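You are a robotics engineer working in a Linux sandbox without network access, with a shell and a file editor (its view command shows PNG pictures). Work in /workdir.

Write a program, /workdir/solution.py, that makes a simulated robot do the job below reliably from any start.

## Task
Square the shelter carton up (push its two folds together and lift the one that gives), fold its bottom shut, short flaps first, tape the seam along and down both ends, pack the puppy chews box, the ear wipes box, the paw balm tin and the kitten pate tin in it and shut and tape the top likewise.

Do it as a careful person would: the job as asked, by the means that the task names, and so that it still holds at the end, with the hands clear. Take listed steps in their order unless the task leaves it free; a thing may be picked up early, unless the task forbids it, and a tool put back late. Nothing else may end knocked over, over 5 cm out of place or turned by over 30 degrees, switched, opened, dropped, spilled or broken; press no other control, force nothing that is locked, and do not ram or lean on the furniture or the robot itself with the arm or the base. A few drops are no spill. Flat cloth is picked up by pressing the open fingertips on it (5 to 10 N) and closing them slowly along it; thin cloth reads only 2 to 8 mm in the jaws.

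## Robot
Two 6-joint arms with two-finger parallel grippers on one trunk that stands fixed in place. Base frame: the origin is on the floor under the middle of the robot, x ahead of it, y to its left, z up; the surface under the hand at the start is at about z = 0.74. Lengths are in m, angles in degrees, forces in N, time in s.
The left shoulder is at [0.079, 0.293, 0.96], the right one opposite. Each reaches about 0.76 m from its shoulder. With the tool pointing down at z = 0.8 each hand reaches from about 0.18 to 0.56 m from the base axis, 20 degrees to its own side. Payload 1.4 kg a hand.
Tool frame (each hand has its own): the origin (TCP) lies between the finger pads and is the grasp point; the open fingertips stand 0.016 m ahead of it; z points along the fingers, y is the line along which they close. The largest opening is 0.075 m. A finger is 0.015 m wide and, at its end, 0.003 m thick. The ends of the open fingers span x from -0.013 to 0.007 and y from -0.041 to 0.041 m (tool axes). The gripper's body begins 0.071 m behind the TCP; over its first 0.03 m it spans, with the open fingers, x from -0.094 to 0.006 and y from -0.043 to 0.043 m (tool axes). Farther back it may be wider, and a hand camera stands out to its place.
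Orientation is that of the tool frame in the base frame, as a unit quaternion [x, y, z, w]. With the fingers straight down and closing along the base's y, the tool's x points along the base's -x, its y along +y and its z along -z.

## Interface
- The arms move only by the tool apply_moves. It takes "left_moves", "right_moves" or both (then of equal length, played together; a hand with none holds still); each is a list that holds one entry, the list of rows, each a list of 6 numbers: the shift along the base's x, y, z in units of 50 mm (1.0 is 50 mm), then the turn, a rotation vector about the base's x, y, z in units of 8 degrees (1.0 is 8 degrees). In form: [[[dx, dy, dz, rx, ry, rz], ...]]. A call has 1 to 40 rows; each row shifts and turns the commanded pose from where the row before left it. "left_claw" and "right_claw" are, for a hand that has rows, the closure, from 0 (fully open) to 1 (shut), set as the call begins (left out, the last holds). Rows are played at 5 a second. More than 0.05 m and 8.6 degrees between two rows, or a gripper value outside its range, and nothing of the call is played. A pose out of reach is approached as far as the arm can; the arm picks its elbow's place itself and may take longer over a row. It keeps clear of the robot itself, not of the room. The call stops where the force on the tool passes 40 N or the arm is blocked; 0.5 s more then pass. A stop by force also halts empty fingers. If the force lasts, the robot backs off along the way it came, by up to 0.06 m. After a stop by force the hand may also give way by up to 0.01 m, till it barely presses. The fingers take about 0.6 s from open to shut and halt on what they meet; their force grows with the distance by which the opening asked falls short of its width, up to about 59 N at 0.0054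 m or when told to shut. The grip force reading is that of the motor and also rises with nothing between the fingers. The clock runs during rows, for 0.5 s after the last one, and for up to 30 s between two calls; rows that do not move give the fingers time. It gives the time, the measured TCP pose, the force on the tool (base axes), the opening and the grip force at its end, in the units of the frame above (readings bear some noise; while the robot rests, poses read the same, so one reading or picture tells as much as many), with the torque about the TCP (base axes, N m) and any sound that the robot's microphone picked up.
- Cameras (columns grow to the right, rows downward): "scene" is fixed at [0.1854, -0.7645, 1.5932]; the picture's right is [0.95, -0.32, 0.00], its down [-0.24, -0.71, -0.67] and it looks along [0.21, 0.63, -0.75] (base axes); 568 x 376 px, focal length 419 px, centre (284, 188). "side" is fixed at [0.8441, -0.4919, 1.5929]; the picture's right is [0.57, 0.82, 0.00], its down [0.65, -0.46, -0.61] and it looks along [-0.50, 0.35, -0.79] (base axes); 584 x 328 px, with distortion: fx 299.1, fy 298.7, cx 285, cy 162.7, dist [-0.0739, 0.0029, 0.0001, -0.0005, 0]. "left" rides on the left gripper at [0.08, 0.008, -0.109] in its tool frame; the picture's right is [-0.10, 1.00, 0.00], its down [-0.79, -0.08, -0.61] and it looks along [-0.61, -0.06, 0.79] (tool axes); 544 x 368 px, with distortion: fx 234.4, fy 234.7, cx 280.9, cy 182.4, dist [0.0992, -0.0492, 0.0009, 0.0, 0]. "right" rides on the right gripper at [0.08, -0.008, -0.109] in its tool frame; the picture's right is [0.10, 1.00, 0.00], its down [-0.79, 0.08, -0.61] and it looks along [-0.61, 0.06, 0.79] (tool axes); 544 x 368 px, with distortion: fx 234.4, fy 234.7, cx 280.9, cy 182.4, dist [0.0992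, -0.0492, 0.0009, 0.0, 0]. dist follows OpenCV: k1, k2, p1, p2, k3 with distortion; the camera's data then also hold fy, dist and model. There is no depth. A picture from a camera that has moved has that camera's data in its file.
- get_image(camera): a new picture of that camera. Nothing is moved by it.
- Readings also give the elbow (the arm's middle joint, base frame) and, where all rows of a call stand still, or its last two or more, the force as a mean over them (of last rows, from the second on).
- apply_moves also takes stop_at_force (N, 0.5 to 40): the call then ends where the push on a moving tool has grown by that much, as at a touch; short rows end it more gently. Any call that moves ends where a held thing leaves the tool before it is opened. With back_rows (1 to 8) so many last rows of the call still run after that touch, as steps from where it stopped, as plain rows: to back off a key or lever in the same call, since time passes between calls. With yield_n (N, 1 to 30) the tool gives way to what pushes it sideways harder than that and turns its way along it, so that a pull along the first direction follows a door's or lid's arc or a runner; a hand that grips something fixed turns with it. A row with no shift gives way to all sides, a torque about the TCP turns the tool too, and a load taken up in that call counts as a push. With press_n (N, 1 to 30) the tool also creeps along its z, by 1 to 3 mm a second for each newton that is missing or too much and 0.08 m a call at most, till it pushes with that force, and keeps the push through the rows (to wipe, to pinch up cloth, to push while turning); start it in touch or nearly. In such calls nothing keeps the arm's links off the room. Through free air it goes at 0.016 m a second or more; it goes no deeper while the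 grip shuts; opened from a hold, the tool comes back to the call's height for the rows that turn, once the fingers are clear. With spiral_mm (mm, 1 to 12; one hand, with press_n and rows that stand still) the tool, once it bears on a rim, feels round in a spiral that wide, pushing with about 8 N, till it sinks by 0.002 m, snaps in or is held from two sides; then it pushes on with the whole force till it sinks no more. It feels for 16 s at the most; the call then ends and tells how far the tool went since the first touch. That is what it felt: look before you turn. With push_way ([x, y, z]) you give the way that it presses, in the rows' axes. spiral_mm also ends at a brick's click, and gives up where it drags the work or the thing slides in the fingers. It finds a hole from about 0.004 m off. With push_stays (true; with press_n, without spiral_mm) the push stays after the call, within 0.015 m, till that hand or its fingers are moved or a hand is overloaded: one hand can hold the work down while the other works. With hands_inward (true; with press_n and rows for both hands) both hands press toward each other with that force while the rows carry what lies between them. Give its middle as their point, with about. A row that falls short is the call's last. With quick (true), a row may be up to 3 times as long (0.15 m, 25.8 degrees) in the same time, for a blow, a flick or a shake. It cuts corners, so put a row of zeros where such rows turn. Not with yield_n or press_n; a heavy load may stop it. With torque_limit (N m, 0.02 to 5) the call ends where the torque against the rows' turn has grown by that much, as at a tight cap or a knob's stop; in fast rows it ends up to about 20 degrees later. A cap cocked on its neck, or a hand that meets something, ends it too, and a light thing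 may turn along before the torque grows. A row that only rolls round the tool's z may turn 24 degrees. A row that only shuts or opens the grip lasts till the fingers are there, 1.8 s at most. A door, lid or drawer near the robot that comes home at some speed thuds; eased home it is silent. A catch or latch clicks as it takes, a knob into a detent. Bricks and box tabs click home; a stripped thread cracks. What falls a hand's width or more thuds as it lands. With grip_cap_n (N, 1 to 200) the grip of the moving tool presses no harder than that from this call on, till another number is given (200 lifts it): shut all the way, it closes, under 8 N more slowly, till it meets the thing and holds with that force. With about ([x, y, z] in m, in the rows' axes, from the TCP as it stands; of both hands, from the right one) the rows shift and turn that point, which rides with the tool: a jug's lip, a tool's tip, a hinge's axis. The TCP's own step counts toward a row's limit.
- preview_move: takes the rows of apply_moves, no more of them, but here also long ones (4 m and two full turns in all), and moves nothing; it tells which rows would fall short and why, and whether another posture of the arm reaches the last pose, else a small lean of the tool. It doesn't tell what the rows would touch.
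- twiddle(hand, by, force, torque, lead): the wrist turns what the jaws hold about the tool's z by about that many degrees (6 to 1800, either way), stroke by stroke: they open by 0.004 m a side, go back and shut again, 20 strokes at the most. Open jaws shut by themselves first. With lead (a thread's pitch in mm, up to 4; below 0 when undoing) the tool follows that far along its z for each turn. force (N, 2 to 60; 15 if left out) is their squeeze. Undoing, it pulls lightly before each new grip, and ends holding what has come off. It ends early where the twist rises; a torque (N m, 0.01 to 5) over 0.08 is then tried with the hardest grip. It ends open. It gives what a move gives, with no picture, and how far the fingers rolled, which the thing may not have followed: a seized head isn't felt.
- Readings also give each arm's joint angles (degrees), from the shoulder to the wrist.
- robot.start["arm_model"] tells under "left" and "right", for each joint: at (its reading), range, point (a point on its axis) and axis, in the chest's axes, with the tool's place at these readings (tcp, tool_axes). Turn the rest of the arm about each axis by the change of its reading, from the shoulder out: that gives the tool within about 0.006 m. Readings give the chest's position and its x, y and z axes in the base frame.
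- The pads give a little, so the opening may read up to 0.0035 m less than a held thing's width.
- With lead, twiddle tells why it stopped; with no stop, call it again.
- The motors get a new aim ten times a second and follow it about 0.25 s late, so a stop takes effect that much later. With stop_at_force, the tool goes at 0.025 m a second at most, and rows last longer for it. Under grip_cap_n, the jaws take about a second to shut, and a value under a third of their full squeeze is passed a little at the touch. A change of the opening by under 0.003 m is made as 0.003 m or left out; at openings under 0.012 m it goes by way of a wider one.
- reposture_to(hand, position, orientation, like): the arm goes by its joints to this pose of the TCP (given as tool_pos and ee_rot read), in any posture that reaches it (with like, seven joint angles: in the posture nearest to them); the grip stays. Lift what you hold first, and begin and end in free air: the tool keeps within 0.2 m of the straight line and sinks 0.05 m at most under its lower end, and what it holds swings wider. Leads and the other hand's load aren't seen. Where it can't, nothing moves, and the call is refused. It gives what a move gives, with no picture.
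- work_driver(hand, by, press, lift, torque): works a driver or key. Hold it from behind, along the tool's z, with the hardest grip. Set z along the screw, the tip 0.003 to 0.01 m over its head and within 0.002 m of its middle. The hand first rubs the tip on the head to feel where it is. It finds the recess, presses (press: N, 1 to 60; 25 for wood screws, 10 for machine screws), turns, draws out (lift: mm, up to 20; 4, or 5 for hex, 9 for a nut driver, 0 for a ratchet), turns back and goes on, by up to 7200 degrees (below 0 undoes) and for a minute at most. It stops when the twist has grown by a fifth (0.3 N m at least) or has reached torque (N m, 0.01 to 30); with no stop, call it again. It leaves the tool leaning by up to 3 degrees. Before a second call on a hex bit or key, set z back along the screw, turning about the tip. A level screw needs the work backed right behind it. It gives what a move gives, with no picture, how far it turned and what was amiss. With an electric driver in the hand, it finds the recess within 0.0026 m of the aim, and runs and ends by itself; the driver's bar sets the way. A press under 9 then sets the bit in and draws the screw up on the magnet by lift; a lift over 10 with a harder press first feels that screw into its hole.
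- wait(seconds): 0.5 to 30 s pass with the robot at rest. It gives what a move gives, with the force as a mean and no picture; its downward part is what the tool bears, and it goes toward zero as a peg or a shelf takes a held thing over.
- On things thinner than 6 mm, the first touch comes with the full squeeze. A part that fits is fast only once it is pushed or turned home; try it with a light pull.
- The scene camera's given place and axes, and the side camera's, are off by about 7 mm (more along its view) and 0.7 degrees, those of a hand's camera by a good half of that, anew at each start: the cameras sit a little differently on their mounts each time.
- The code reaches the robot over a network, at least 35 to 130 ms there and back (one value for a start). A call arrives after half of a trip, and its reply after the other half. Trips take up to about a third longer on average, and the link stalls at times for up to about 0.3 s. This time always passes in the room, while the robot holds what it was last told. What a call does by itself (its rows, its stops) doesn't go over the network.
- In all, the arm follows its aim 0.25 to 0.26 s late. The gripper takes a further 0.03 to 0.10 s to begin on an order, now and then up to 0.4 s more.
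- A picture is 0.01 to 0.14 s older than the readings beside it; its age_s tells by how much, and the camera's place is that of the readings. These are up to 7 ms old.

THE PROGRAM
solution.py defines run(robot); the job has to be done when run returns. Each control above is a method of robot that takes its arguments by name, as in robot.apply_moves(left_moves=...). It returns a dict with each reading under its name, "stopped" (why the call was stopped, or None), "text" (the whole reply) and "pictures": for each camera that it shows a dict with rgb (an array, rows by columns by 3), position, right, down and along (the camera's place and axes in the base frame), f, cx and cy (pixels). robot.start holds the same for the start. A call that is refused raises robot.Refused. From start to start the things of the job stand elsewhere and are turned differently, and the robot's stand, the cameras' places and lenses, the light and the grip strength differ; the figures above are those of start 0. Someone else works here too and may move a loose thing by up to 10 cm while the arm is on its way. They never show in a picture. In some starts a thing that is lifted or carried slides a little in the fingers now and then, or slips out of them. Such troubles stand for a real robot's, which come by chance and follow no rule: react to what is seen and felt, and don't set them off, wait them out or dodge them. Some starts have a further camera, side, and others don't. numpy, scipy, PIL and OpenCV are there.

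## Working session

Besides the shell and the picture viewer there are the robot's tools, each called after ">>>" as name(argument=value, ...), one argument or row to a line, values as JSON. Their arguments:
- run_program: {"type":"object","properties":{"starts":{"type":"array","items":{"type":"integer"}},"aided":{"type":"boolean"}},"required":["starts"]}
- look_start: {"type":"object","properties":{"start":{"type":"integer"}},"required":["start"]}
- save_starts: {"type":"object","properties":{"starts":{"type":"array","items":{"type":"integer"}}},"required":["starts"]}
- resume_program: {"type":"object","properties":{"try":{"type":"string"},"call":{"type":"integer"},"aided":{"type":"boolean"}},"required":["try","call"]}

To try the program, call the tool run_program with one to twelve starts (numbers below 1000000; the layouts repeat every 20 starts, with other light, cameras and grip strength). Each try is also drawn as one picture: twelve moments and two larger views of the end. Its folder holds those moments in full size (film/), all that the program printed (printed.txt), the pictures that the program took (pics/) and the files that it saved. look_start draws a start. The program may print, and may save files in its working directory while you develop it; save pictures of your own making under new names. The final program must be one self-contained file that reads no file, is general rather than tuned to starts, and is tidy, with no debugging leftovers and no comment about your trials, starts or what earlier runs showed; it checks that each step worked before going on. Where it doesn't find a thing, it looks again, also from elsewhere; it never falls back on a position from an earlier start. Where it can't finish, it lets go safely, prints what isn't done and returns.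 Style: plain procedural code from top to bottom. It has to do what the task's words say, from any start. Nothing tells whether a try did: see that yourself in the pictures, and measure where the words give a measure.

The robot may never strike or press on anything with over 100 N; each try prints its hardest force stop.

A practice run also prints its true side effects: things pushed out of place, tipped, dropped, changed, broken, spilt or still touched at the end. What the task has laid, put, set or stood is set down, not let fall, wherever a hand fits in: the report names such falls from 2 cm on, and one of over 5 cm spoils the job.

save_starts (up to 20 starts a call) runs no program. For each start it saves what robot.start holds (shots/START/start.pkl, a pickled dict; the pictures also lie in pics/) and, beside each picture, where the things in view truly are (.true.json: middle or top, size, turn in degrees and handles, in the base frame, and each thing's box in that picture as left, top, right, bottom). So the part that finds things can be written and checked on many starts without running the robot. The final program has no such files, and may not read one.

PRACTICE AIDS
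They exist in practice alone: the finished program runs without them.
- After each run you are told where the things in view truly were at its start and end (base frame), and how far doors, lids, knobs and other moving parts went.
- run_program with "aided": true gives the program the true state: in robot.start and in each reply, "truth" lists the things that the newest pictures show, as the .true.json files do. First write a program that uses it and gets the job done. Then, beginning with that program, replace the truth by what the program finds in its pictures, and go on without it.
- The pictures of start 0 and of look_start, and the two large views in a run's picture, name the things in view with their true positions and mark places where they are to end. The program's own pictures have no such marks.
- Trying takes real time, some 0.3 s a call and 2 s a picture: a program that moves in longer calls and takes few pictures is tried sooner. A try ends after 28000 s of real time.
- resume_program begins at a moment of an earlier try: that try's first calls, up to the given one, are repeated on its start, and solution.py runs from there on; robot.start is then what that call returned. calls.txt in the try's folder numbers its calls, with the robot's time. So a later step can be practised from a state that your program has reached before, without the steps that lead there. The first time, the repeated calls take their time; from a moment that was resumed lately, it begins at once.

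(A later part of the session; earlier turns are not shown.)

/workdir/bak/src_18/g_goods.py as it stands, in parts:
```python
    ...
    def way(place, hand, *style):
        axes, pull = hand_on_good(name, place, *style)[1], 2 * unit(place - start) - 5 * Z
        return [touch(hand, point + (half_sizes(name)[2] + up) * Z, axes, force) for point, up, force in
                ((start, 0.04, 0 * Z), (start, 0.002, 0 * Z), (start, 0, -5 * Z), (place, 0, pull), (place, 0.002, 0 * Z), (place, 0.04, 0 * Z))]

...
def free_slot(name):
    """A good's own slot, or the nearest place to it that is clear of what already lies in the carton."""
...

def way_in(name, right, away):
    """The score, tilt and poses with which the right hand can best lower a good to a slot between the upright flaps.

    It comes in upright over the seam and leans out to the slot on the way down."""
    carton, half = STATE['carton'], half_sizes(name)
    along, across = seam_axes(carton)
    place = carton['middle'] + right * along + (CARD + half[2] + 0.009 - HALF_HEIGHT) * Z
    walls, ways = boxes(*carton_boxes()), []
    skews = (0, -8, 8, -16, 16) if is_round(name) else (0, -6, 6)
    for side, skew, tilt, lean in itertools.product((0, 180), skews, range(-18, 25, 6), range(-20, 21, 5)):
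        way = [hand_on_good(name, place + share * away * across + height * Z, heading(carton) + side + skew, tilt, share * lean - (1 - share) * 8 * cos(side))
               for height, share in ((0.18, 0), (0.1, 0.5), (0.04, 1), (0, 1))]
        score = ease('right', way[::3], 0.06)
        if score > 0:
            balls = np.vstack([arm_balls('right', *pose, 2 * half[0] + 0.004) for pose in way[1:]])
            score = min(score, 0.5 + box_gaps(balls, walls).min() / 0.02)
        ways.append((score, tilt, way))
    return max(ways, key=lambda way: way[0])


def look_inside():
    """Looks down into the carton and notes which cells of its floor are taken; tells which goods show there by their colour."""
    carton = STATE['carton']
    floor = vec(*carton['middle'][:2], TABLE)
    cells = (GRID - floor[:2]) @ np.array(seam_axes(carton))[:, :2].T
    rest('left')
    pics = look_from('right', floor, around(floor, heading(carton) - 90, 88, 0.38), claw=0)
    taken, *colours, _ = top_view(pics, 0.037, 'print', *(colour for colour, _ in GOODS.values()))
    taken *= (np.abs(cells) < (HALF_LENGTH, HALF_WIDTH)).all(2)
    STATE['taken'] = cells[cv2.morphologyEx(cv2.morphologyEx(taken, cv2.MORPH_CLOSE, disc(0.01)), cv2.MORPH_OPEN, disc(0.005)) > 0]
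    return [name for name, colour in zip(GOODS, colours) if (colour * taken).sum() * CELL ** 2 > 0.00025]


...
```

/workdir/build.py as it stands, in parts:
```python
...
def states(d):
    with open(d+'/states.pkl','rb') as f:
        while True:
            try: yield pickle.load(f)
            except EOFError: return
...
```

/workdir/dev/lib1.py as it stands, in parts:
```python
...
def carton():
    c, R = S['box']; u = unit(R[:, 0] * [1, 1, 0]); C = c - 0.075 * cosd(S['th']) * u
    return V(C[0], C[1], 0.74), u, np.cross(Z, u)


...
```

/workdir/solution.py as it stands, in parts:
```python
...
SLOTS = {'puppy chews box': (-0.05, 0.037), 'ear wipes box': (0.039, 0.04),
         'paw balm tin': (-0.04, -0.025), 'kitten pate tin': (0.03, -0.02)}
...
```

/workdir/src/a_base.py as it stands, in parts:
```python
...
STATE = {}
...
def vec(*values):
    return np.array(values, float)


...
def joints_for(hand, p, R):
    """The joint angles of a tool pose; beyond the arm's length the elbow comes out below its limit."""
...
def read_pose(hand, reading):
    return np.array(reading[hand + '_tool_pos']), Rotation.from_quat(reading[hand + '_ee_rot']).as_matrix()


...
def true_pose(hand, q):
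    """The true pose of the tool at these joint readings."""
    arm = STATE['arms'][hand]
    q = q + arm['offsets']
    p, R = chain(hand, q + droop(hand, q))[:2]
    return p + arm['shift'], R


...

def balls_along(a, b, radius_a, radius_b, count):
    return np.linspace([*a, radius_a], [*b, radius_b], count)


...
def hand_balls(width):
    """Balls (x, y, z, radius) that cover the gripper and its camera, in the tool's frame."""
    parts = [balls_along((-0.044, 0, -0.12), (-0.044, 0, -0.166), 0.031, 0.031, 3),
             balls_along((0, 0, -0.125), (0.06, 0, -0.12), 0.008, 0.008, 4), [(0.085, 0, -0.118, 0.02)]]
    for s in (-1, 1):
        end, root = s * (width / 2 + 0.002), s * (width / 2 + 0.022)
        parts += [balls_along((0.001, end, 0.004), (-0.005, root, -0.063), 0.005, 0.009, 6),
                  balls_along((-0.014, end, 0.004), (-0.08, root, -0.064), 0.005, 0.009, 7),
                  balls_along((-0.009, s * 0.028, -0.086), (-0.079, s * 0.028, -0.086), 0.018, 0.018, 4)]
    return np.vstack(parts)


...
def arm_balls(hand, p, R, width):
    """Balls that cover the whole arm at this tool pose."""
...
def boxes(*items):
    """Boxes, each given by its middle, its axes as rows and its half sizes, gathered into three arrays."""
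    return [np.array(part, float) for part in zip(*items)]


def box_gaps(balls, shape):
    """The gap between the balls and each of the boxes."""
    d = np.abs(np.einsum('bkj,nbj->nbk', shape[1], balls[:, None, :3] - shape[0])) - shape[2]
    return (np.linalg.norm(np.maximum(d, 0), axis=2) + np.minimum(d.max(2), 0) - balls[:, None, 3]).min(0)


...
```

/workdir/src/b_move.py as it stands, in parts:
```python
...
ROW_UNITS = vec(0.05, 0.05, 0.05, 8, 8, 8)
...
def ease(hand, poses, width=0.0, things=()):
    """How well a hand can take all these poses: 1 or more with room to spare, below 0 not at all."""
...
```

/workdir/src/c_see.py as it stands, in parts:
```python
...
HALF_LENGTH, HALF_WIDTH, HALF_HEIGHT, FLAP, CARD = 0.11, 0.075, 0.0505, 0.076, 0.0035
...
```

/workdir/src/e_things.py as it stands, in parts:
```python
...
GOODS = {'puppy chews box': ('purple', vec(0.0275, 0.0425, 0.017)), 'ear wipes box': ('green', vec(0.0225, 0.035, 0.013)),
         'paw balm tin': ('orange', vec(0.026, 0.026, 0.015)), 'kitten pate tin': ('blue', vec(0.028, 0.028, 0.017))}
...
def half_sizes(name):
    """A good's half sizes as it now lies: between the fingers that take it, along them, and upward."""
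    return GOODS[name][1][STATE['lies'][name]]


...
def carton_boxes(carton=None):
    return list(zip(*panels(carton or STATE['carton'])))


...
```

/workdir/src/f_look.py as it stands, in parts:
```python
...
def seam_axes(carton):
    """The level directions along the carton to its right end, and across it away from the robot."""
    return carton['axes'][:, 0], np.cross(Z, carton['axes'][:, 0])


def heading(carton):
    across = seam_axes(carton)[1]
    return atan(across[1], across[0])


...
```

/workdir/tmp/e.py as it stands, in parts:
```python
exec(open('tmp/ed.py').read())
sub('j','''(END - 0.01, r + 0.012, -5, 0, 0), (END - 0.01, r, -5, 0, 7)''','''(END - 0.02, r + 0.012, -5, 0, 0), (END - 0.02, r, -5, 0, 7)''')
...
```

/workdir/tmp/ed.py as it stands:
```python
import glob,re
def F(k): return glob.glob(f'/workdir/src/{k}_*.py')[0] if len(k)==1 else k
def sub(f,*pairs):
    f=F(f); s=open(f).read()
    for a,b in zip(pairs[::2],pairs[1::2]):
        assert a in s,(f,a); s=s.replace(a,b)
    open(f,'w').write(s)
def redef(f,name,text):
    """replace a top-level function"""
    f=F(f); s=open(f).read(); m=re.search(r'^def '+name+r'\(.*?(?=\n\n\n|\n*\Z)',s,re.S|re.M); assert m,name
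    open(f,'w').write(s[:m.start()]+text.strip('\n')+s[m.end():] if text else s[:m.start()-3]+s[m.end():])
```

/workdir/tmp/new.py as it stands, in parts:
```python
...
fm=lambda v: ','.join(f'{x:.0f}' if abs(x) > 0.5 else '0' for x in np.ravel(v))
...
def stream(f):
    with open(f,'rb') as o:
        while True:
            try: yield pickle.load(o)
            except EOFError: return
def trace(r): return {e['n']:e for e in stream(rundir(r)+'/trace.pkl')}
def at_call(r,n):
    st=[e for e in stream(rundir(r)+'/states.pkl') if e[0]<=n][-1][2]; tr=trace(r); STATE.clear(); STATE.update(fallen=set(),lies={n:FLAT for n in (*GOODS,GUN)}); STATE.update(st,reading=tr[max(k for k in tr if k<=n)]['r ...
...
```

```bash
cd /workdir && cat > tmp/li.py <<'E'
exec(open('/workdir/tmp/new.py').read())
out=[]
for d in sorted(glob.glob('/workdir/runs/100_start*')):
    tr={e['n']:e for e in stream(d+'/trace.pkl')}
    sts=list(stream(d+'/states.pkl'))
    for n,e in tr.items():
        if e['k'].get('stop_at_force')==15 and n-1 in tr and n+1 in tr and 'right_moves' in e['k'] and e['r']['right_gripper_width']>0.03:
            r0,r1,r2=tr[n-1]['r'],e['r'],tr[n+1]['r']
            rows=np.array(e['k']['right_moves'][0]).sum(0)*ROW_UNITS
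            if abs(rows[2]+0.04)>0.003: continue
            st=[s for s in sts if s[0]<=n][-1][2]; STATE.clear(); STATE.update(st,reading=r0)
            p,R=true_pose('right',joints_for('right',*read_pose('right',r0)))
            c=STATE['carton']; al,ac=seam_axes(c); B=np.array([al,ac,Z])
            dq=joints_for('right',*read_pose('right',r1))-joints_for('right',read_pose('right',r0)[0]+rows[:3],read_pose('right',r0)[1])
            out.append((round(e['r']['right_gripper_width'],2),bool(r1['stopped']),d[-3:],n,'went',fm((np.array(r1['right_tool_pos'])-r0['right_tool_pos'])*1000),'at',fm(B@(p-c['middle'])*1000),'z',fm(B@R[:,2]*100),'x',fm(B@R[:,0]*100),'dq',fm(dq)))
for o in sorted(out): print(*o)
E
python3 tmp/li.py | cut -c1-330; grep -n "HALF_LENGTH, \|def carton_boxes" -A0 src/*.py | head
```

```text
0.04 False 512 345 went -2,1,-40 at 38,31,29 z 31,33,-89 x -95,10,-29 dq 0,0,0,0,0,0
0.04 False 513 309 went -1,0,-40 at 38,32,28 z 31,33,-89 x -95,10,-30 dq 0,0,0,0,0,0
0.04 False 514 325 went 0,-1,-40 at 32,34,32 z 30,33,-89 x -95,10,-28 dq 0,0,0,0,0,0
0.04 False 515 338 went 1,-1,-40 at 34,33,28 z 30,32,-90 x -95,10,-29 dq 0,0,0,0,0,0
0.04 False 516 336 went 0,1,-39 at 43,30,31 z 32,33,-89 x -95,11,-30 dq 0,0,0,0,0,0
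0.04 False 517 347 went 2,1,-40 at 42,34,31 z 32,33,-89 x -95,11,-30 dq 0,0,-1,0,0,0
0.04 False 518 326 went 0,-1,-40 at 35,35,29 z 31,32,-89 x -95,10,-29 dq 0,0,0,0,0,0
0.04 False 519 397 went 2,0,-42 at 35,33,30 z 27,36,-90 x -96,0,-29 dq 0,1,0,0,0,0
0.04 False 525 309 went 0,-1,-37 at 33,31,29 z 30,32,-90 x -95,10,-28 dq 0,-1,0,1,0,0
0.04 False 526 411 went -2,1,-40 at 42,36,26 z 28,35,-89 x -95,1,-30 dq 0,0,0,0,0,0
0.04 True 521 396 went 4,-8,-17 at 57,31,32 z -34,28,-90 x 94,21,-28 dq 0,-4,-1,5,3,0
0.04 True 528 377 went 3,-15,-23 at 50,32,30 z -13,24,-96 x 99,13,-10 dq 0,-2,-1,4,6,-1
0.05 False 512 307 went 4,3,-35 at -45,26,35 z -37,34,-86 x -93,-4,38 dq 0,0,0,-1,-1,0
0.05 False 512 427 went 2,-7,-45 at -45,-30,39 z -38,-13,-92 x 92,-19,-35 dq 0,1,0,0,2,0
0.05 False 513 281 went 4,3,-35 at -40,27,33 z -36,34,-87 x -93,-3,37 dq 0,0,0,-2,-1,0
0.05 False 513 328 went 1,1,-40 at -33,-27,34 z -33,-12,-94 x 93,-19,-30 dq 0,0,0,0,0,0
0.05 False 514 297 went 1,2,-36 at -44,30,36 z -37,36,-86 x -92,-4,39 dq 0,-1,0,0,-1,0
0.05 False 514 344 went 1,0,-41 at -38,-24,39 z -34,-13,-93 x 93,-19,-31 dq 0,0,0,0,1,0
0.05 False 515 310 went 1,4,-35 at -43,29,33 z -37,34,-86 x -92,-4,38 dq 0,0,0,-1,-1,0
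0.05 False 515 357 went 0,0,-39 at -35,-23,32 z -32,-12,-94 x 94,-18,-30 dq 0,0,0,0,0,0
0.05 False 516 299 went 0,2,-37 at -39,26,36 z -37,34,-86 x -92,-3,38 dq 0,0,0,0,-1,0
0.05 False 516 364 went -1,-5,-43 at -38,-27,42 z -35,-12,-93 x 92,-20,-33 dq 0,0,0,0,1,0
0.05 False 516 395 went -1,-1,-40 at 30,-22,44 z 21,-8,-97 x -98,-1,-21 dq 0,0,0,0,0,0
0.05 False 517 319 went 0,2,-38 at -40,30,34 z -36,35,-86 x -93,-3,38 dq 0,0,0,0,0,0
0.05 False 517 375 went -1,-4,-43 at -36,-23,38 z -34,-12,-93 x 93,-19,-32 dq 0,0,0,0,0,0
0.05 False 518 309 went 0,2,-37 at -43,30,34 z -36,35,-86 x -93,-4,38 dq 0,0,0,0,-1,0
0.05 False 518 345 went 0,0,-40 at -34,-22,35 z -30,-16,-94 x 95,-5,-30 dq 0,0,0,0,0,0
0.05 False 519 324 went 1,1,-36 at -44,34,34 z -37,35,-86 x -92,-5,38 dq 0,-1,0,0,0,0
0.05 False 519 414 went 1,-1,-42 at -37,-23,37 z -32,-17,-93 x 95,-6,-31 dq 0,0,0,-1,0,0
0.05 False 521 342 went 2,-1,-39 at -49,26,39 z -34,28,-90 x 94,21,-29 dq 0,0,0,0,0,0
0.05 False 521 419 went -2,1,-40 at -34,-21,33 z -30,-17,-94 x 95,-5,-30 dq 0,0,0,0,0,0
0.05 False 525 281 went 0,2,-34 at -44,27,35 z -37,35,-86 x -92,-4,38 dq 0,-1,0,0,-1,0
0.05 False 525 335 went 0,-2,-40 at -38,-28,38 z -34,-12,-93 x 93,-19,-32 dq 0,0,0,0,1,0
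0.05 False 525 363 went 1,0,-38 at 28,-24,41 z 21,-8,-97 x -98,-1,-21 dq 0,0,0,0,0,0
0.05 False 526 374 went 0,2,-39 at -39,30,33 z -37,35,-86 x -93,-4,38 dq 0,0,0,0,-1,0
0.05 False 526 459 went 0,1,-40 at -30,-21,31 z -30,-16,-94 x 95,-6,-29 dq 0,0,0,0,0,0
0.05 False 526 489 went -1,0,-40 at 30,-16,36 z 21,-8,-97 x -98,-1,-21 dq 0,0,0,0,0,0
0.05 False 528 339 went -2,-1,-41 at -45,32,37 z -36,29,-89 x 93,21,-31 dq 0,0,0,1,0,0
0.05 False 528 398 went -3,-1,-39 at -36,-23,35 z -36,-15,-92 x 89,-34,-30 dq 0,0,0,1,0,0
0.05 True 518 373 went 1,-16,-26 at 37,-19,40 z -21,-9,-97 x 98,-1,-21 dq 0,-1,-1,3,5,0
0.05 True 519 433 went 1,-18,-26 at 34,-15,40 z -28,-20,-94 x 95,8,-30 dq 0,-2,-1,3,6,1
0.05 True 528 420 went 0,-17,-20 at 34,-18,38 z -28,-21,-94 x 95,8,-30 dq 0,-2,-2,6,5,0
0.06 False 512 453 went 1,0,-40 at 24,-23,39 z 21,-9,-97 x -98,-2,-21 dq 0,0,0,0,0,0
0.06 False 513 356 went 0,1,-41 at 27,-21,41 z 21,-8,-97 x -98,-1,-21 dq 0,0,0,0,0,0
0.06 False 514 372 went 1,0,-40 at 26,-20,44 z 21,-8,-97 x -98,-1,-21 dq 0,0,0,0,0,0
0.06 False 515 374 went 1,-1,-41 at 27,-19,39 z 20,-8,-98 x -98,-2,-20 dq 0,0,0,0,0,0
0.06 False 517 403 went 3,2,-39 at 30,-21,40 z 21,-9,-97 x -98,-1,-21 dq 0,0,-1,0,0,0
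0.06 True 521 439 went 1,-14,-24 at 35,-16,37 z -24,-22,-95 x 96,-19,-20 dq 0,-2,-1,4,5,0
src/c_see.py:158:HALF_LENGTH, HALF_WIDTH, HALF_HEIGHT, FLAP, CARD = 0.11, 0.075, 0.0505, 0.076, 0.0035
--
src/c_see.py:166:    walls = [(-HALF_WIDTH * slant, X, -Z, HALF_LENGTH, HALF_HEIGHT, 0.0013),
src/c_see.py:167:             (HALF_WIDTH * slant, X, Z, HALF_LENGTH, HALF_HEIGHT, 0.0013),
--
src/e_things.py:139:def carton_boxes(carton=None):
--
src/g_goods.py:185:    taken *= (np.abs(cells) < (HALF_LENGTH, HALF_WIDTH)).all(2)
```

```bash
cd /workdir && cat src/e_things.py
```

```text
# ---------------------------------------------------------------- the goods and the tape gun

GOODS = {'puppy chews box': ('purple', vec(0.0275, 0.0425, 0.017)), 'ear wipes box': ('green', vec(0.0225, 0.035, 0.013)),
         'paw balm tin': ('orange', vec(0.026, 0.026, 0.015)), 'kitten pate tin': ('blue', vec(0.028, 0.028, 0.017))}
# The order of a good's own axes when it lies on its face, on its side and on its end.
FLAT, *ON_EDGE = [0, 1, 2], [2, 1, 0], [2, 0, 1]
# The far left of the table holds other people's things.
CLUTTER = ((0.5, 0.785, TABLE), np.eye(3), (0.5, 0.5, 0.085))
GUN = 'tape gun'
# The gun's x runs from its handle to its roller, y to the side of the roll and z along the roll's axle.
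GUN_HEIGHT, HANDLE_WIDTH, ROLLER_RADIUS = 0.029, 0.022, 0.012
HANDLE, ROLL, ROLLER = vec(-0.052, -0.0173, 0.001), vec(0.033, 0.0085, 0), vec(0.1415, -0.044, 0)
GUN_BALLS = np.vstack([balls_along((-0.14, -0.0173, 0), (-0.02, -0.0173, 0), 0.017, 0.017, 6),
                       [(*(ROLL + [0.032 * cos(a), 0.032 * sin(a), z]), 0.023) for a in range(0, 360, 45) for z in (-0.007, 0.007)],
                       balls_along((0.09, -0.03, 0), (0.13, -0.035, 0), 0.022, 0.022, 2)])


def half_sizes(name):
    """A good's half sizes as it now lies: between the fingers that take it, along them, and upward."""
    return GOODS[name][1][STATE['lies'][name]]


def is_round(name):
    """Whether a thing is round when seen from above."""
    return name.endswith('tin') and STATE['lies'][name] == FLAT


def coloured_parts(name):
    """The convex parts by which a thing is recognised: their colours and corners. A fallen tin may show its bare bottom."""
    if name == GUN:
        grip_middle = vec(-0.088, -0.0173, 0)
        handle = np.vstack([block(vec(0.064, 0.011, 0.012), grip_middle), block(vec(0.064, 0.007, 0.016), grip_middle)])
        return [('red', drum(0.038, [0.025], ROLL)), ('red', handle)]
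    colour, half = GOODS[name]
    corners = drum(half[0], (-half[2], half[2])) if name.endswith('tin') else block(half)
    bare = name.endswith('tin') and name in STATE['fallen']
    return [(colour + ' or metal' * bare, corners[:, STATE['lies'][name]])]


def match_part(pic, colour, corners, p, R, reach):
    """Points on a part's outline, the pixels near them where its colour ends, the outward normals, and how many were tried."""
    pixels = project(pic, corners @ R.T + p)
    ring = cv2.convexHull(pixels.astype(np.float32), returnPoints=False)[:, 0]
    points, normals = [], []
    for a, b in zip(ring, np.roll(ring, -1)):
        count = 1 + int(np.linalg.norm(corners[b] - corners[a]) / 0.004)
        points += [corners[a] + (corners[b] - corners[a]) * (k + 0.5) / count for k in range(count)]
        normals += [unit((pixels[b] - pixels[a])[::-1] * [1, -1] + 1e-9)] * count
    seen = visible(pic, np.array(points) @ R.T + p) & (np.ptp(corners[:, 2]) > 0 or (pic['eye'][0] - p) @ R[:, 2] > 0.06)
    points, normals = np.array(points)[seen], np.array(normals)[seen]
    if not seen.any():
        return points, normals, normals, 0
    pixels, steps = project(pic, points @ R.T + p), np.arange(-reach, reach + 0.1, 0.5)
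    coloured = sample(colour_mask(pic, colour, pale=True).astype(np.float32), pixels[:, None] + steps[:, None] * normals[:, None]) > 0.5
    ends = np.where(coloured, steps + 0.25, -np.inf).max(1)
    found = np.abs(ends) < reach
    return points[found], pixels[found] + ends[found, None] * normals[found], normals[found], len(points)


def fit_parts(pics, parts, p, R, spread):
    """Fits a thing's pose to its outline in the pictures; also tells how many of the outline's points agree, and what share."""
    def misfit(x):
        place, axes = nudged(p, R, x)
        return np.concatenate([((project(pic, points @ axes.T + place) - pixels) * normals).sum(1)
                               for pic, (points, pixels, normals, _) in matches]) * 4 / reach

    x = np.zeros(6)
    for reach in (16, 12, 8, 6, 4):
        matches = [(pic, match_part(pic, *part, *nudged(p, R, x), reach)) for pic in pics for part in parts]
        x = solve(misfit, x, spread, 3, trust=0.5)
    agree = np.sum(np.abs(misfit(x)) < 2)
    return nudged(p, R, x), agree, agree / (1 + sum(match[3] for _, match in matches))


def on_work_strip(points, border=0.0):
    depth = (points[..., :2] - STATE['edge'][:2]) @ STATE['inward'][:2]
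    return (depth > border) & (depth < 0.36 - border)


def fits_near(pics, name, near, within):
    """Fits a thing that lies on the table to the places near a point where its colour shows."""
    colours, parts = zip(*coloured_parts(name))
    height = GUN_HEIGHT if name == GUN else half_sizes(name)[2]
    evidence = top_view(pics, 1.6 * height, colours[0].split()[0], ignored=carton_boxes() + STATE['room'][2:] + things_about(name, *GOODS))[0]
    if name != GUN:
        evidence = cv2.morphologyEx(evidence, cv2.MORPH_CLOSE, disc(0.02))
    evidence *= on_work_strip(GRID, -0.06) & (np.linalg.norm(GRID - near[:2], axis=2) < within)
    spread = vec(0.02, 0.02, 1e-5, 1e-3, 1e-3, 0.01 if is_round(name) else 20)
    guesses = [(vec(*near[:2], TABLE), STATE['things'][name][1])] if name in STATE['things'] else []
    for _ in range(3):
        if evidence.sum() > (3 if name in STATE['fallen'] else 20):
            place, axes = best_place(evidence, parts, range(0, 1 if is_round(name) else 360, 6), 0.01)
            evidence *= np.linalg.norm(GRID - place[:2], axis=2) > 0.055
            guesses += [(place, turn(yaw * Z) @ axes) for yaw in range(0, 1 if name == GUN or is_round(name) else 180, 45)]
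    return [fit_parts(pics, coloured_parts(name), place + height * Z, axes, spread) for place, axes in guesses]


def spot(pics, name, near, within, least=0.3):
    """Looks for a thing near a point and notes its pose; tells what share of its outline was seen.

    Three pictures also show on which of its faces a fallen good lies."""
    before, fits = STATE['lies'][name], []
    for lie in (FLAT, *ON_EDGE) if name in STATE['fallen'] and len(pics) > 2 else [before]:
        STATE['lies'][name] = lie
        fits += [(share, pose, lie) for pose, agree, share in fits_near(pics, name, near, within) if agree > 20 and share > least]
    share, STATE['lies'][name] = 0.0, before
    if fits:
        share, STATE['things'][name], STATE['lies'][name] = max(
            fits, key=lambda fit: fit[0] + 0.1 * (np.linalg.norm((fit[1][0] - near)[:2]) < 0.02) + 0.05 * (fit[2] == FLAT))
    return share


def find_bystanders(pics):
    """Notes boxes round the tall things that stand left of the carton and are not among the goods."""
    coloured = top_view(pics, 0.06, 'any')[0]
    tall = (cv2.morphologyEx(coloured, cv2.MORPH_CLOSE, disc(0.01)) > 0.9) & on_work_strip(GRID)
    tall &= GRID[..., 1] > STATE['carton']['middle'][1] + 0.3
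    for place, _ in STATE['things'].values():
        tall &= np.linalg.norm(GRID - place[:2], axis=2) > 0.055
    count, labels = cv2.connectedComponents(cv2.morphologyEx(tall.astype(np.uint8), cv2.MORPH_OPEN, disc(0.01)))
    STATE['room'] += [(vec(*(blob.max(0) + blob.min(0)) / 2, TABLE + 0.043), np.eye(3), (*np.ptp(blob, axis=0) / 2 + 0.003, 0.043))
                      for blob in (GRID[labels == label] for label in range(1, count))]


def thing_boxes(name, p, R):
    if name == GUN:
        return [(p + R @ [-0.085, -0.0173, 0], R.T, (0.07, 0.012, 0.017)), (p + R @ ROLL, R.T, (0.05, 0.05, GUN_HEIGHT)),
                (p + R @ [0.12, -0.03, 0], R.T, (0.035, 0.028, GUN_HEIGHT))]
    return [(p, R.T, half_sizes(name))]


def things_about(*left_out):
    """Boxes round the things on the table."""
    return [box for name, pose in STATE['things'].items() if name not in left_out for box in thing_boxes(name, *pose)]


def carton_boxes(carton=None):
    return list(zip(*panels(carton or STATE['carton'])))


def obstacles():
    """What a travelling hand keeps clear of."""
    return [*TRUNK, *STATE['room'], CLUTTER, *things_about(), *carton_boxes()]
```

```bash
cd /workdir && cat > tmp/e1.py <<'E'
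exec(open('tmp/ed.py').read())
sub('a',"""def balls_along(a, b, radius_a, radius_b, count):""","""CAMERA = vec(0.085, 0, -0.118)


def balls_along(a, b, radius_a, radius_b, count):""","[(0.085, 0, -0.118, 0.02)]]","[(*CAMERA, 0.02)]]")
sub('g',"""    It comes in upright over the seam and leans out to the slot on the way down.\"\"\"""","""    It comes in upright over the seam and leans out to the slot on the way down, its camera within the end flaps.\"\"\"""",
"""        score = ease('right', way[::3], 0.06)
""","""        camera = way[-1][0] + way[-1][1] @ CAMERA - carton['middle']
        score = ease('right', way[::3], 0.06) if abs(camera @ along) < HALF_LENGTH else -1
""")
E
python3 tmp/e1.py; cat > tmp/li2.py <<'E'
exec(open('/workdir/tmp/new.py').read())
from multiprocessing import Pool
src=open('/workdir/bak/src_18/g_goods.py').read(); i=src.index('def way_in'); j=src.index('def look_inside')
exec(src[i:j].replace('def way_in','def way_old'))
def job(d):
    out=[]
    tr={e['n']:e for e in stream(d+'/trace.pkl')}
    sts=list(stream(d+'/states.pkl'))
    for n,e in tr.items():
        if e['k'].get('stop_at_force')==15 and n-1 in tr and n+1 in tr and 'right_moves' in e['k'] and e['r']['right_gripper_width']>0.03:
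            r0,r1=tr[n-1]['r'],e['r']
            rows=np.array(e['k']['right_moves'][0]).sum(0)*ROW_UNITS
            if abs(rows[2]+0.04)>0.003: continue
            st=[s for s in sts if s[0]<=n-1][-1][2]; STATE.clear(); STATE.update(st,reading=r0)
            name=st['load']['name'] if st['load'] else min(GOODS,key=lambda g:abs(2*GOODS[g][1][0]-0.001-r1['right_gripper_width']))
            slot=free_slot(name)
            a,b=way_old(name,*slot),way_in(name,*slot)
            out.append((name[:9],bool(r1['stopped']),d[-3:],fm(slot*1000),round(a[0],2),a[1],round(b[0],2),b[1]))
    return out
with Pool(4) as P: res=sum(P.map(job,sorted(glob.glob('/workdir/runs/100_start*'))),[])
for o in sorted(res):
    if o[1] or o[4]!=o[6]: print(*o)
print(np.percentile([o[6] for o in res],[0,10,50,90,100]))
E
time python3 tmp/li2.py
```

```text
ear wipes True 521 55,40 0.47 -18 0.15 18
ear wipes True 528 47,40 0.5 -6 0.16 12
kitten pa True 518 34,-20 0.41 -12 0.41 -12
kitten pa True 519 30,-20 0.32 -18 0.31 -6
kitten pa True 521 30,-20 0.4 -12 0.32 -12
kitten pa True 528 30,-20 0.38 -18 0.33 -12
[0.15  0.327 0.545 0.743 0.8  ]
real	1m28.852s
user	1m39.563s
sys	0m0.229s
```

```bash
cd /workdir && cat > tmp/li3.py <<'E'
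exec(open('/workdir/tmp/new.py').read())
for r,n in (('100_521',396),('100_528',377),('100_518',373),('100_519',433),('100_521',439),('100_528',420),('100_512',345)):
    at_call(r,n-1); name=STATE['load']['name']; c=STATE['carton']; al,ac=seam_axes(c); B=np.array([al,ac,Z])
    for slot in np.linspace(free_slot(name),SLOTS[name],2):
        s,t,way=way_in(name,*slot); p,R=way[-1]
        balls=np.vstack([arm_balls('right',*pose,2*half_sizes(name)[0]+0.004) for pose in way[1:]])
        print(r,name[:8],fm(slot*1000),round(s,2),t,'z',fm(B@R[:,2]*100),'x',fm(B@R[:,0]*100),'ease %.2f'%ease('right',way[::3],0.06),'gaps',fm(box_gaps(balls,boxes(*carton_boxes()))*1000))
    print('   ',{k:fm(v*(1000 if k=='middle' else 1)) for k,v in c.items() if k in('middle','flaps')},round(heading(c)))
E
time python3 tmp/li3.py; sed -n 155,200p src/c_see.py
```

```text
100_521 ear wipe 55,40 0.15 18 z 31,33,-89 x 95,-11,29 ease 1.18 gaps 0,15,-7,37,21,20,40,36,-6,51,12,-4
100_521 ear wipe 39,40 0.33 12 z 21,33,-92 x 98,-7,20 ease 1.51 gaps 3,17,-1,36,22,20,32,37,1,49,16,-3
    {'middle': '375,-119,794'} -2
100_528 ear wipe 47,40 0.16 12 z 24,31,-92 x 97,-17,20 ease 1.40 gaps -6,14,-7,39,17,23,35,37,-5,48,14,-2
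100_528 ear wipe 39,40 0.29 12 z 18,27,-94 x 98,5,20 ease 1.83 gaps 4,17,3,35,18,14,36,41,1,52,18,-4
    {'middle': '374,-167,792'} -13
100_518 kitten p 34,-20 0.41 -12 z 21,-9,-97 x -98,-2,-21 ease 1.71 gaps 28,36,1,5,36,-2,40,72,8,17,33,1
100_518 kitten p 30,-20 0.41 -12 z 21,-9,-97 x -98,-2,-21 ease 1.63 gaps 28,36,1,5,36,-2,38,68,4,21,34,5
    {'middle': '408,-170,792'} 0
100_519 kitten p 30,-20 0.31 -6 z 10,-9,-99 x -99,-1,-10 ease 1.61 gaps 28,32,1,5,42,-4,54,69,17,12,33,-4
100_519 kitten p 30,-20 0.31 -6 z 10,-9,-99 x -99,-1,-10 ease 1.61 gaps 28,32,1,5,42,-4,54,69,17,12,33,-4
    {'middle': '385,-168,795'} 0
100_521 kitten p 30,-20 0.32 -12 z 22,-6,-97 x -97,-15,-21 ease 0.62 gaps 26,36,0,4,40,-4,37,64,11,24,35,5
100_521 kitten p 30,-20 0.32 -12 z 22,-6,-97 x -97,-15,-21 ease 0.62 gaps 26,36,0,4,40,-4,37,64,11,24,35,5
    {'middle': '375,-119,794'} -2
100_528 kitten p 30,-20 0.33 -12 z 22,-6,-97 x -97,-15,-21 ease 0.35 gaps 26,34,3,4,33,-3,37,63,8,24,34,8
100_528 kitten p 30,-20 0.33 -12 z 22,-6,-97 x -97,-15,-21 ease 0.35 gaps 26,34,3,4,33,-3,37,63,8,24,34,8
    {'middle': '374,-167,792'} -13
100_512 ear wipe 44,40 0.69 -18 z 31,33,-89 x -95,11,-29 ease 1.45 gaps 9,19,6,28,18,22,19,73,9,8,16,4
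100_512 ear wipe 39,40 0.69 -18 z 31,33,-89 x -95,11,-29 ease 1.35 gaps 9,19,6,28,18,22,15,68,4,12,16,9
    {'middle': '444,-163,792'} 1

# ---------------------------------------------------------------- carton model

HALF_LENGTH, HALF_WIDTH, HALF_HEIGHT, FLAP, CARD = 0.11, 0.075, 0.0505, 0.076, 0.0035
FRONT, BACK, LEFT, RIGHT = range(4)


def panels(carton):
    """The walls and flaps as boxes. The carton's x runs along the seam, y to its top, z to its back wall."""
    shear = carton['shear']
    slant, outward = vec(cos(shear), 0, sin(shear)), vec(sin(shear), 0, -cos(shear))
    walls = [(-HALF_WIDTH * slant, X, -Z, HALF_LENGTH, HALF_HEIGHT, 0.0013),
             (HALF_WIDTH * slant, X, Z, HALF_LENGTH, HALF_HEIGHT, 0.0013),
             (-HALF_LENGTH * X, slant, -outward, HALF_WIDTH, HALF_HEIGHT - CARD, 0.004),
             (HALF_LENGTH * X, slant, outward, HALF_WIDTH, HALF_HEIGHT - CARD, 0.004)]
    parts = []
    for (middle, run, out, length, height, inset), bottom, top in zip(walls, carton['bottom'], carton['top']):
        parts.append((middle + CARD / 2 * out, (run, Y, out), (length + 0.001, height, CARD / 2)))
        for up, fold in ((-Y, bottom), (Y, top)):
            along, face = cos(fold) * up - sin(fold) * out, cos(fold) * out + sin(fold) * up
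            parts.append((middle + height * up + FLAP / 2 * along + CARD / 2 * out, (run, along, face),
                          (length - inset, FLAP / 2, CARD / 2)))
    middles, axes, halves = boxes(*parts)
    return [middles @ carton['axes'].T + carton['middle'], axes @ carton['axes'].T, halves]


def rim_marks():
    """Marks on the rims of the panels: the panel, the place in its half sizes and the axis that the rim runs along."""
    marks = []
    for panel, side, face in itertools.product(range(12), (-1, 1), (-1, 1)):
        marks += [(panel, s, side, face, 0) for s in np.linspace(-0.9, 0.9, 24 if panel < 6 else 16)]
        marks += [(panel, side, s, face, 1) for s in np.linspace(-0.9, 0.9, 9)]
    return np.array(marks)


MARKS = rim_marks()


def mark_points(shape, marks):
    panel = marks[:, 0].astype(int)
    return shape[0][panel] + np.einsum('nk,nkj->nj', marks[:, 1:4] * shape[2][panel], shape[1][panel])


def outline(pic, shape):
    """The marks that lie on the carton's outline in this picture, with their pixels and outward normals."""
    marks = MARKS[visible(pic, mark_points(shape, MARKS))]
real	0m14.668s
user	0m14.716s
sys	0m0.036s
```

```bash
cd /workdir && cat src/k_run.py; cat build.py; grep -n "step" runs/100_start521/sum.txt | cut -c1-120 | head -30
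```

```text
# ---------------------------------------------------------------- the job

def begin(robot):
    start = robot.start
    STATE.update(robot=robot, reading=start, things={}, load=None, held={hand: EMPTY for hand in SIDE},
                 fallen=set(), taken=np.zeros((0, 2)), lies={name: FLAT for name in (*GOODS, GUN)},
                 aim={hand: read_pose(hand, start) for hand in SIDE}, doubt={hand: 0 for hand in SIDE},
                 arms={hand: dict(offsets=np.zeros(6), shift=np.zeros(3)) for hand in SIDE},
                 mounts={name: np.zeros(6) for name in start['pictures']})


def job():
    """The steps of the job, each with its name."""
    def shut(end):
        return [(f'fold the short {end} flaps', fold_short_flaps), (f'fold the long {end} flaps', fold_long_flaps),
                ('turn the seam toward the gun', lambda: stand_at(*STATE['taping stand'])), (f'tape the {end}', tape_seam)]

    return [('find the things', survey), ('lay the tape gun ready', park_gun), ('choose a place to work', choose_bench),
            ('make room', make_room), ('square the carton up', square_up), ('stand the carton bottom up', tip_over),
            *shut('bottom'), ('lay the carton on its side', tip_over), ('stand the carton upright', tip_over),
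            *[(f'pack the {name}', functools.partial(pack, name)) for name in GOODS],
            *shut('top'), ('put the tape gun back', put_gun_back)]


def recover_load():
    """Lifts the hands clear after something has slipped out of one, and sees what has become of it."""
    hand, name = STATE['load']['hand'], STATE['load']['name']
    place = tool(hand)[0]
    release(0.008)
    move({each: [withdrawn(each, np.clip(TABLE + 0.21 - tool(each)[0][2], 0, 0.16 if each == hand else 0.06))] for each in SIDE})
    if name == GUN:
        STATE['things'][GUN] = vec(*place[:2], TABLE + 0.07), np.eye(3)
        STATE['fallen'].add(GUN)
        look_at_carton()
    else:
        find_again(name, place)


def put_back():
    """Puts what a hand holds back where it was taken from."""
    if STATE['load']:
        hand, name, pose = (STATE['load'][key] for key in ('hand', 'name', 'origin'))
        with contextlib.suppress(Slipped):
            travel(hand, raised(pose, 0.07))
            move({hand: [pose]}, step=0.015)
        STATE['things'][name] = STATE['load']['place']
        release(0.02)
        move({hand: [withdrawn(hand, 0.07)]})


def attempt(step):
    """Does a step, and takes it up again if something slips or is moved meanwhile."""
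    for _ in range(8):
        try:
            if GUN in STATE['fallen']:
                rescue_gun()
            return step()
        except Slipped:
            recover_load()
        except Displaced:
            put_back()
            STATE['false alarm'] = shift_between(STATE['carton'], look_at_carton()) < 0.005
    return step()


def let_go(hand):
    """Frees a hand and takes it out of the way."""
    put_back()
    move({hand: [withdrawn(hand, 0.04)]})
    rest(hand)


def run(robot):
    begin(robot)
    steps = job()
    try:
        while steps:
            attempt(steps[0][1])
            steps.pop(0)
    except (Failed, robot.Refused) as trouble:
        print(f'Stopped: {trouble}. Not done: ' + ', '.join(name for name, _ in steps) + '.')
        for hand in SIDE:
            with contextlib.suppress(Failed, robot.Refused):
                let_go(hand)
"""build.py final | build.py LAST [extra.py] | build.py LAST [extra.py] from=RUN step=K (or call=N first=K)"""
import sys,glob,pickle,base64,re,py_compile
a=[x for x in sys.argv[1:] if '=' not in x]; o=dict(x.split('=') for x in sys.argv[1:] if '=' in x)
s=''.join(open(f).read() for f in sorted(glob.glob('/workdir/src/*.py')))
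def states(d):
    with open(d+'/states.pkl','rb') as f:
        while True:
            try: yield pickle.load(f)
            except EOFError: return
if a[0]!='final':
    s+=open('/workdir/dev/dbg.py').read()+f'LAST = {a[0]}\n'
    if 'from' in o:
        opts=[]
        for i,name in enumerate(o['from'].split(',')):
          for d in sorted(glob.glob('/workdir/runs/'+(name.replace('_','_start') if '_' in name else name+'_*'))):
            hit=[e for e in states(d) if (e[1]==int(o['step']) if 'step' in o else e[0]==int(o['call'].split(',')[i]))]
            if not hit: continue
            n,k,st=hit[-1]; clock=[float(l.split()[1]) for l in open(d+'/calls.txt') if l.startswith(f'{n} ')][0]
            opts.append((clock,n,st)); print('resume',d.split('/')[-1],'call',n)
        s+=f"FIRST = {o.get('first',o.get('step',99))}\nRESUME = {base64.b64encode(pickle.dumps(opts))!r}\n"
    for f in a[1:]: s+=open(f).read()
open('/workdir/solution.py','w').write(s); py_compile.compile('/workdir/solution.py',doraise=True)
```

```bash
cd /workdir && python3 build.py 15 from=100_521,100_528 step=13; tail -5 runs/100_start521/sum.txt | cut -c1-200; grep -n "LAST" dev/dbg.py
```

```text
resume 100_start521 call 346
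resume 100_start528 call 343
[14@401][15@424]   !439 lower_in stopped: stopped in row 5 (right hand): the force on the tool changed 
   444 inside ['chews', 'wipes', 'balm', 'pate'] 141cm2 chews -38,41,7 wipes 56,45,7 balm -34,-28,7 pate 44,-20,7
[16@444][17@461][18@475][19@497]   510 gauge -5,-1,4,1,-3 -> -1,2,4,3,2
   562 look 0.55 err -3,-2,1 y-1 s-1 f8,6,0,1 TRUE C 367,-157,792 y34 p90 r-0 s90 b90,90,90,90 t90,90,90,90
[20@564]END @577 t1226
132:FIRST, LAST, RESUME, EXTRA = 0, 99, None, None
140:        for k, (name, f) in list(enumerate(job()))[FIRST:LAST + 1]:
143:        with open('states.pkl', 'ab') as o: pickle.dump((DBG['n'], LAST + 1, plain_state()), o)
```

>>> resume_program(
  try="100_start521",
  call=346,
  aided=true,
)

```text
start 521: the program ran to its end; ended at 1009 s after 125 calls; force stops 0; side effects: none; picture: runs/101_start521/film.png
truly, at the start (base frame, m): shelter carton middle [0.35, -0.124, 0.742], turned -125.0 degrees; puppy chews box middle [0.606, -0.095, 0.757], turned 137.0 degrees; shelter carton inside top [0.313, -0.099, 0.818], turned -125.0 degrees; ear wipes box middle [0.547, 0.02, 0.753], turned -105.0 degrees; paw balm tin middle [0.468, 0.097, 0.755], turned 69.0 degrees; kitten pate tin middle [0.505, -0.274, 0.757], turned 88.0 degrees; shelter carton back wall middle [0.264, -0.247, 0.751], turned to 178.0 degrees (shut 90.0, open 0.0); shelter carton back top flap middle [0.337, -0.298, 0.751], turned to 0.0 degrees (shut 90.0, open 0.0); shelter carton back bottom flap middle [0.191, -0.196, 0.751], turned to 0.0 degrees (shut 90.0, open 0.0); shelter carton front top flap middle [0.423, -0.175, 0.742], turned to 0.0 degrees (shut 90.0, open 0.0); shelter carton left wall middle [0.37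, -0.095, 0.748], turned to 2.0 degrees (shut 90.0, open 0.0); shelter carton left top flap middle [0.44, -0.144, 0.748], turned to 0.0 degrees (shut 90.0, open 0.0); shelter carton front bottom flap middle [0.277, -0.073, 0.742], turned to 0.0 degrees (shut 90.0, open 0.0); shelter carton left bottom flap middle [0.3, -0.047, 0.748], turned to 0.0 degrees (shut 90.0, open 0.0); red tape gun middle [0.135, -0.513, 0.769], turned -19.0 degrees; wiring chart middle [0.607, -0.393, 0.873], turned 50.0 degrees
truly, at the end (base frame, m): shelter carton middle [0.457, -0.121, 0.792], turned -92.0 degrees; puppy chews box middle [0.418, -0.084, 0.764], turned -171.0 degrees; shelter carton inside top [0.381, -0.119, 0.748], turned -92.0 degrees; ear wipes box middle [0.425, -0.164, 0.76], turned -178.0 degrees; paw balm tin middle [0.348, -0.077, 0.762], turned -132.0 degrees; kitten pate tin middle [0.356, -0.15, 0.764], turned -62.0 degrees; shelter carton right top flap middle [0.377, -0.233, 0.877], turned to -0.6 degrees (shut 90.0, open 0.0); shelter carton back top flap middle [0.304, -0.12, 0.881], turned to 0.5 degrees (shut 90.0, open 0.0); shelter carton front top flap middle [0.457, -0.121, 0.881], turned to 1.3 degrees (shut 90.0, open 0.0); shelter carton left top flap middle [0.384, -0.008, 0.877], turned to -1.5 degrees (shut 90.0, open 0.0); shelter carton right wall middle [0.377, -0.233, 0.792], turned to 88.6 degrees (shut 90.0, open 0.0); shelter carton back wall middle [0.304, -0.12, 0.792], turned to 91.4 degrees (shut 90.0, open 0.0); shelter carton right bottom flap middle [0.378, -0.194, 0.746], turned to 89.9 degrees (shut 90.0, open 0.0); shelter carton left wall middle [0.384, -0.009, 0.792], turned to 88.6 degrees (shut 90.0, open 0.0); shelter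 carton back bottom flap middle [0.342, -0.121, 0.742], turned to 90.2 degrees (shut 90.0, open 0.0); shelter carton front bottom flap middle [0.419, -0.12, 0.742], turned to 90.2 degrees (shut 90.0, open 0.0)
truly, parts that move: shelter carton back wall turns from 90 (shut) to 0 (open) degrees: 178 at the start, 45 to 178 on the way, 91.4 at the end; shelter carton back top flap turns from 90 (shut) to 0 (open) degrees: 0 at the start, -0.4 to 2.1 on the way, 0.5 at the end; shelter carton back bottom flap turns from 90 (shut) to 0 (open) degrees: 0 at the start, 0 to 90.3 on the way, 90.2 at the end; shelter carton front top flap turns from 90 (shut) to 0 (open) degrees: 0 at the start, 0 to 2.8 on the way, 1.3 at the end; shelter carton left wall turns from 90 (shut) to 0 (open) degrees: 2 at the start, 2 to 135 on the way, 88.6 at the end; shelter carton left top flap turns from 90 (shut) to 0 (open) degrees: 0 at the start, -4 to 0 on the way, -1.5 at the end; shelter carton front bottom flap turns from 90 (shut) to 0 (open) degrees: 0 at the start, 0 to 90.4 on the way, 90.2 at the end; shelter carton left bottom flap turns from 90 (shut) to 0 (open) degrees: 0 at the start, 0 to 153.5 on the way, 89.9 at the end
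```

>>> resume_program(
  try="100_start528",
  call=343,
  aided=true,
)

```text
start 528: the program ran to its end; ended at 918 s after 85 calls; force stops 0; side effects: none; picture: runs/102_start528/film.png
truly, at the start (base frame, m): shelter carton middle [0.333, -0.142, 0.742], turned -89.0 degrees; puppy chews box middle [0.199, 0.058, 0.757], turned 163.0 degrees; shelter carton inside top [0.288, -0.143, 0.818], turned -89.0 degrees; ear wipes box middle [0.359, 0.176, 0.753], turned 116.0 degrees; paw balm tin middle [0.311, 0.051, 0.755], turned -9.0 degrees; kitten pate tin middle [0.407, 0.045, 0.757], turned -16.0 degrees; shelter carton left wall middle [0.332, -0.107, 0.748], turned to 2.0 degrees (shut 90.0, open 0.0); shelter carton left bottom flap middle [0.247, -0.109, 0.748], turned to 0.0 degrees (shut 90.0, open 0.0); shelter carton front bottom flap middle [0.244, -0.144, 0.742], turned to 0.0 degrees (shut 90.0, open 0.0); shelter carton left top flap middle [0.417, -0.106, 0.748], turned to 0.0 degrees (shut 90.0, open 0.0); shelter carton front top flap middle [0.422, -0.141, 0.742], turned to 0.0 degrees (shut 90.0, open 0.0); shelter carton back wall middle [0.336, -0.292, 0.751], turned to 178.0 degrees (shut 90.0, open 0.0); shelter carton back bottom flap middle [0.247, -0.294, 0.751], turned to 0.0 degrees (shut 90.0, open 0.0); shelter carton back top flap middle [0.425, -0.29, 0.751], turned to 0.0 degrees (shut 90.0, open 0.0); treat tube middle [0.322, 0.353, 0.781], turned -82.0 degrees; shelter carton right wall middle [0.336, -0.327, 0.744], turned to 2.0 degrees (shut 90.0, open 0.0)
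truly, at the end (base frame, m): shelter carton middle [0.458, -0.182, 0.792], turned -100.0 degrees; puppy chews box middle [0.422, -0.135, 0.764], turned 173.0 degrees; shelter carton inside top [0.382, -0.17, 0.748], turned -100.0 degrees; ear wipes box middle [0.407, -0.22, 0.76], turned 161.0 degrees; paw balm tin middle [0.355, -0.128, 0.762], turned -19.0 degrees; kitten pate tin middle [0.357, -0.191, 0.763], turned 71.0 degrees; shelter carton front top flap middle [0.457, -0.182, 0.881], turned to 0.6 degrees (shut 90.0, open 0.0); shelter carton right top flap middle [0.363, -0.283, 0.877], turned to -1.3 degrees (shut 90.0, open 0.0); shelter carton back top flap middle [0.305, -0.161, 0.881], turned to -1.1 degrees (shut 90.0, open 0.0); shelter carton left top flap middle [0.4, -0.06, 0.877], turned to -1.3 degrees (shut 90.0, open 0.0); shelter carton right wall middle [0.363, -0.282, 0.792], turned to 88.5 degrees (shut 90.0, open 0.0); shelter carton back wall middle [0.306, -0.161, 0.792], turned to 91.5 degrees (shut 90.0, open 0.0); shelter carton right bottom flap middle [0.369, -0.244, 0.746], turned to 89.9 degrees (shut 90.0, open 0.0); shelter carton left wall middle [0.4, -0.061, 0.792], turned to 88.5 degrees (shut 90.0, open 0.0); shelter carton front bottom flap middle [0.42, -0.176, 0.742], turned to 90.2 degrees (shut 90.0, open 0.0); shelter carton back bottom flap middle [0.343, -0.167, 0.742], turned to 90.2 degrees (shut 90.0, open 0.0)
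truly, parts that move: shelter carton left wall turns from 90 (shut) to 0 (open) degrees: 2 at the start, 2 to 135 on the way, 88.5 at the end; shelter carton left bottom flap turns from 90 (shut) to 0 (open) degrees: 0 at the start, 0 to 154.9 on the way, 89.9 at the end; shelter carton front bottom flap turns from 90 (shut) to 0 (open) degrees: 0 at the start, 0 to 90.3 on the way, 90.2 at the end; shelter carton left top flap turns from 90 (shut) to 0 (open) degrees: 0 at the start, -1.5 to 0 on the way, -1.3 at the end; shelter carton front top flap turns from 90 (shut) to 0 (open) degrees: 0 at the start, -0.4 to 3 on the way, 0.6 at the end; shelter carton back wall turns from 90 (shut) to 0 (open) degrees: 178 at the start, 45 to 178 on the way, 91.5 at the end; shelter carton back bottom flap turns from 90 (shut) to 0 (open) degrees: 0 at the start, 0 to 90.3 on the way, 90.2 at the end; shelter carton back top flap turns from 90 (shut) to 0 (open) degrees: 0 at the start, -1.1 to 1.9 on the way, -1.1 at the end
```

```bash
cd /workdir && cat runs/101_start521/sum.txt runs/102_start528/sum.txt | cut -c1-220; sed -e "s#runs/100_start\*#runs/10[12]_start*#" tmp/li.py > tmp/li4.py; python3 tmp/li4.py
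```

```text
[13@346]   361 DISPLACED 0.73
   371 slot 55,40
   381 slot 55,40
   390 slot 55,40
[14@404]   419 DISPLACED 0.76
   437 pick balm right 110,-18,0 False
[15@454]   471 inside ['chews', 'wipes', 'balm', 'pate'] 139cm2 chews -38,36,7 wipes 42,46,7 balm -43,-34,7 pate 30,-24,7
END @471 t1009
[13@343]   358 DISPLACED 0.87
   368 slot 46,40
[14@381]   386 DISPLACED 0.82
[15@409]   428 inside ['chews', 'wipes', 'balm', 'pate'] 141cm2 chews -43,34,7 wipes 44,33,7 balm -39,-33,7 pate 23,-21,6
END @428 t918
0.04 False 521 400 went 11,7,-37 at 46,31,34 z 31,31,-90 x 95,-10,29 dq 0,-1,0,-3,0,0
0.04 False 528 377 went 4,3,-39 at 43,32,28 z 24,31,-92 x 97,-17,19 dq 0,0,0,-1,0,0
0.05 False 521 450 went 0,0,-41 at -39,-26,40 z -30,-17,-94 x 95,-5,-30 dq 0,0,0,0,0,0
0.05 False 521 467 went 0,1,-40 at 25,-23,44 z 21,-5,-98 x -97,-16,-20 dq 0,0,0,0,0,0
0.05 False 528 405 went -1,-1,-38 at -33,-24,33 z -31,-16,-94 x 95,-6,-30 dq 0,0,0,1,0,0
0.05 False 528 424 went 4,9,-45 at 39,-21,44 z 27,-4,-96 x -95,-17,-26 dq 0,1,0,-2,-2,0
```

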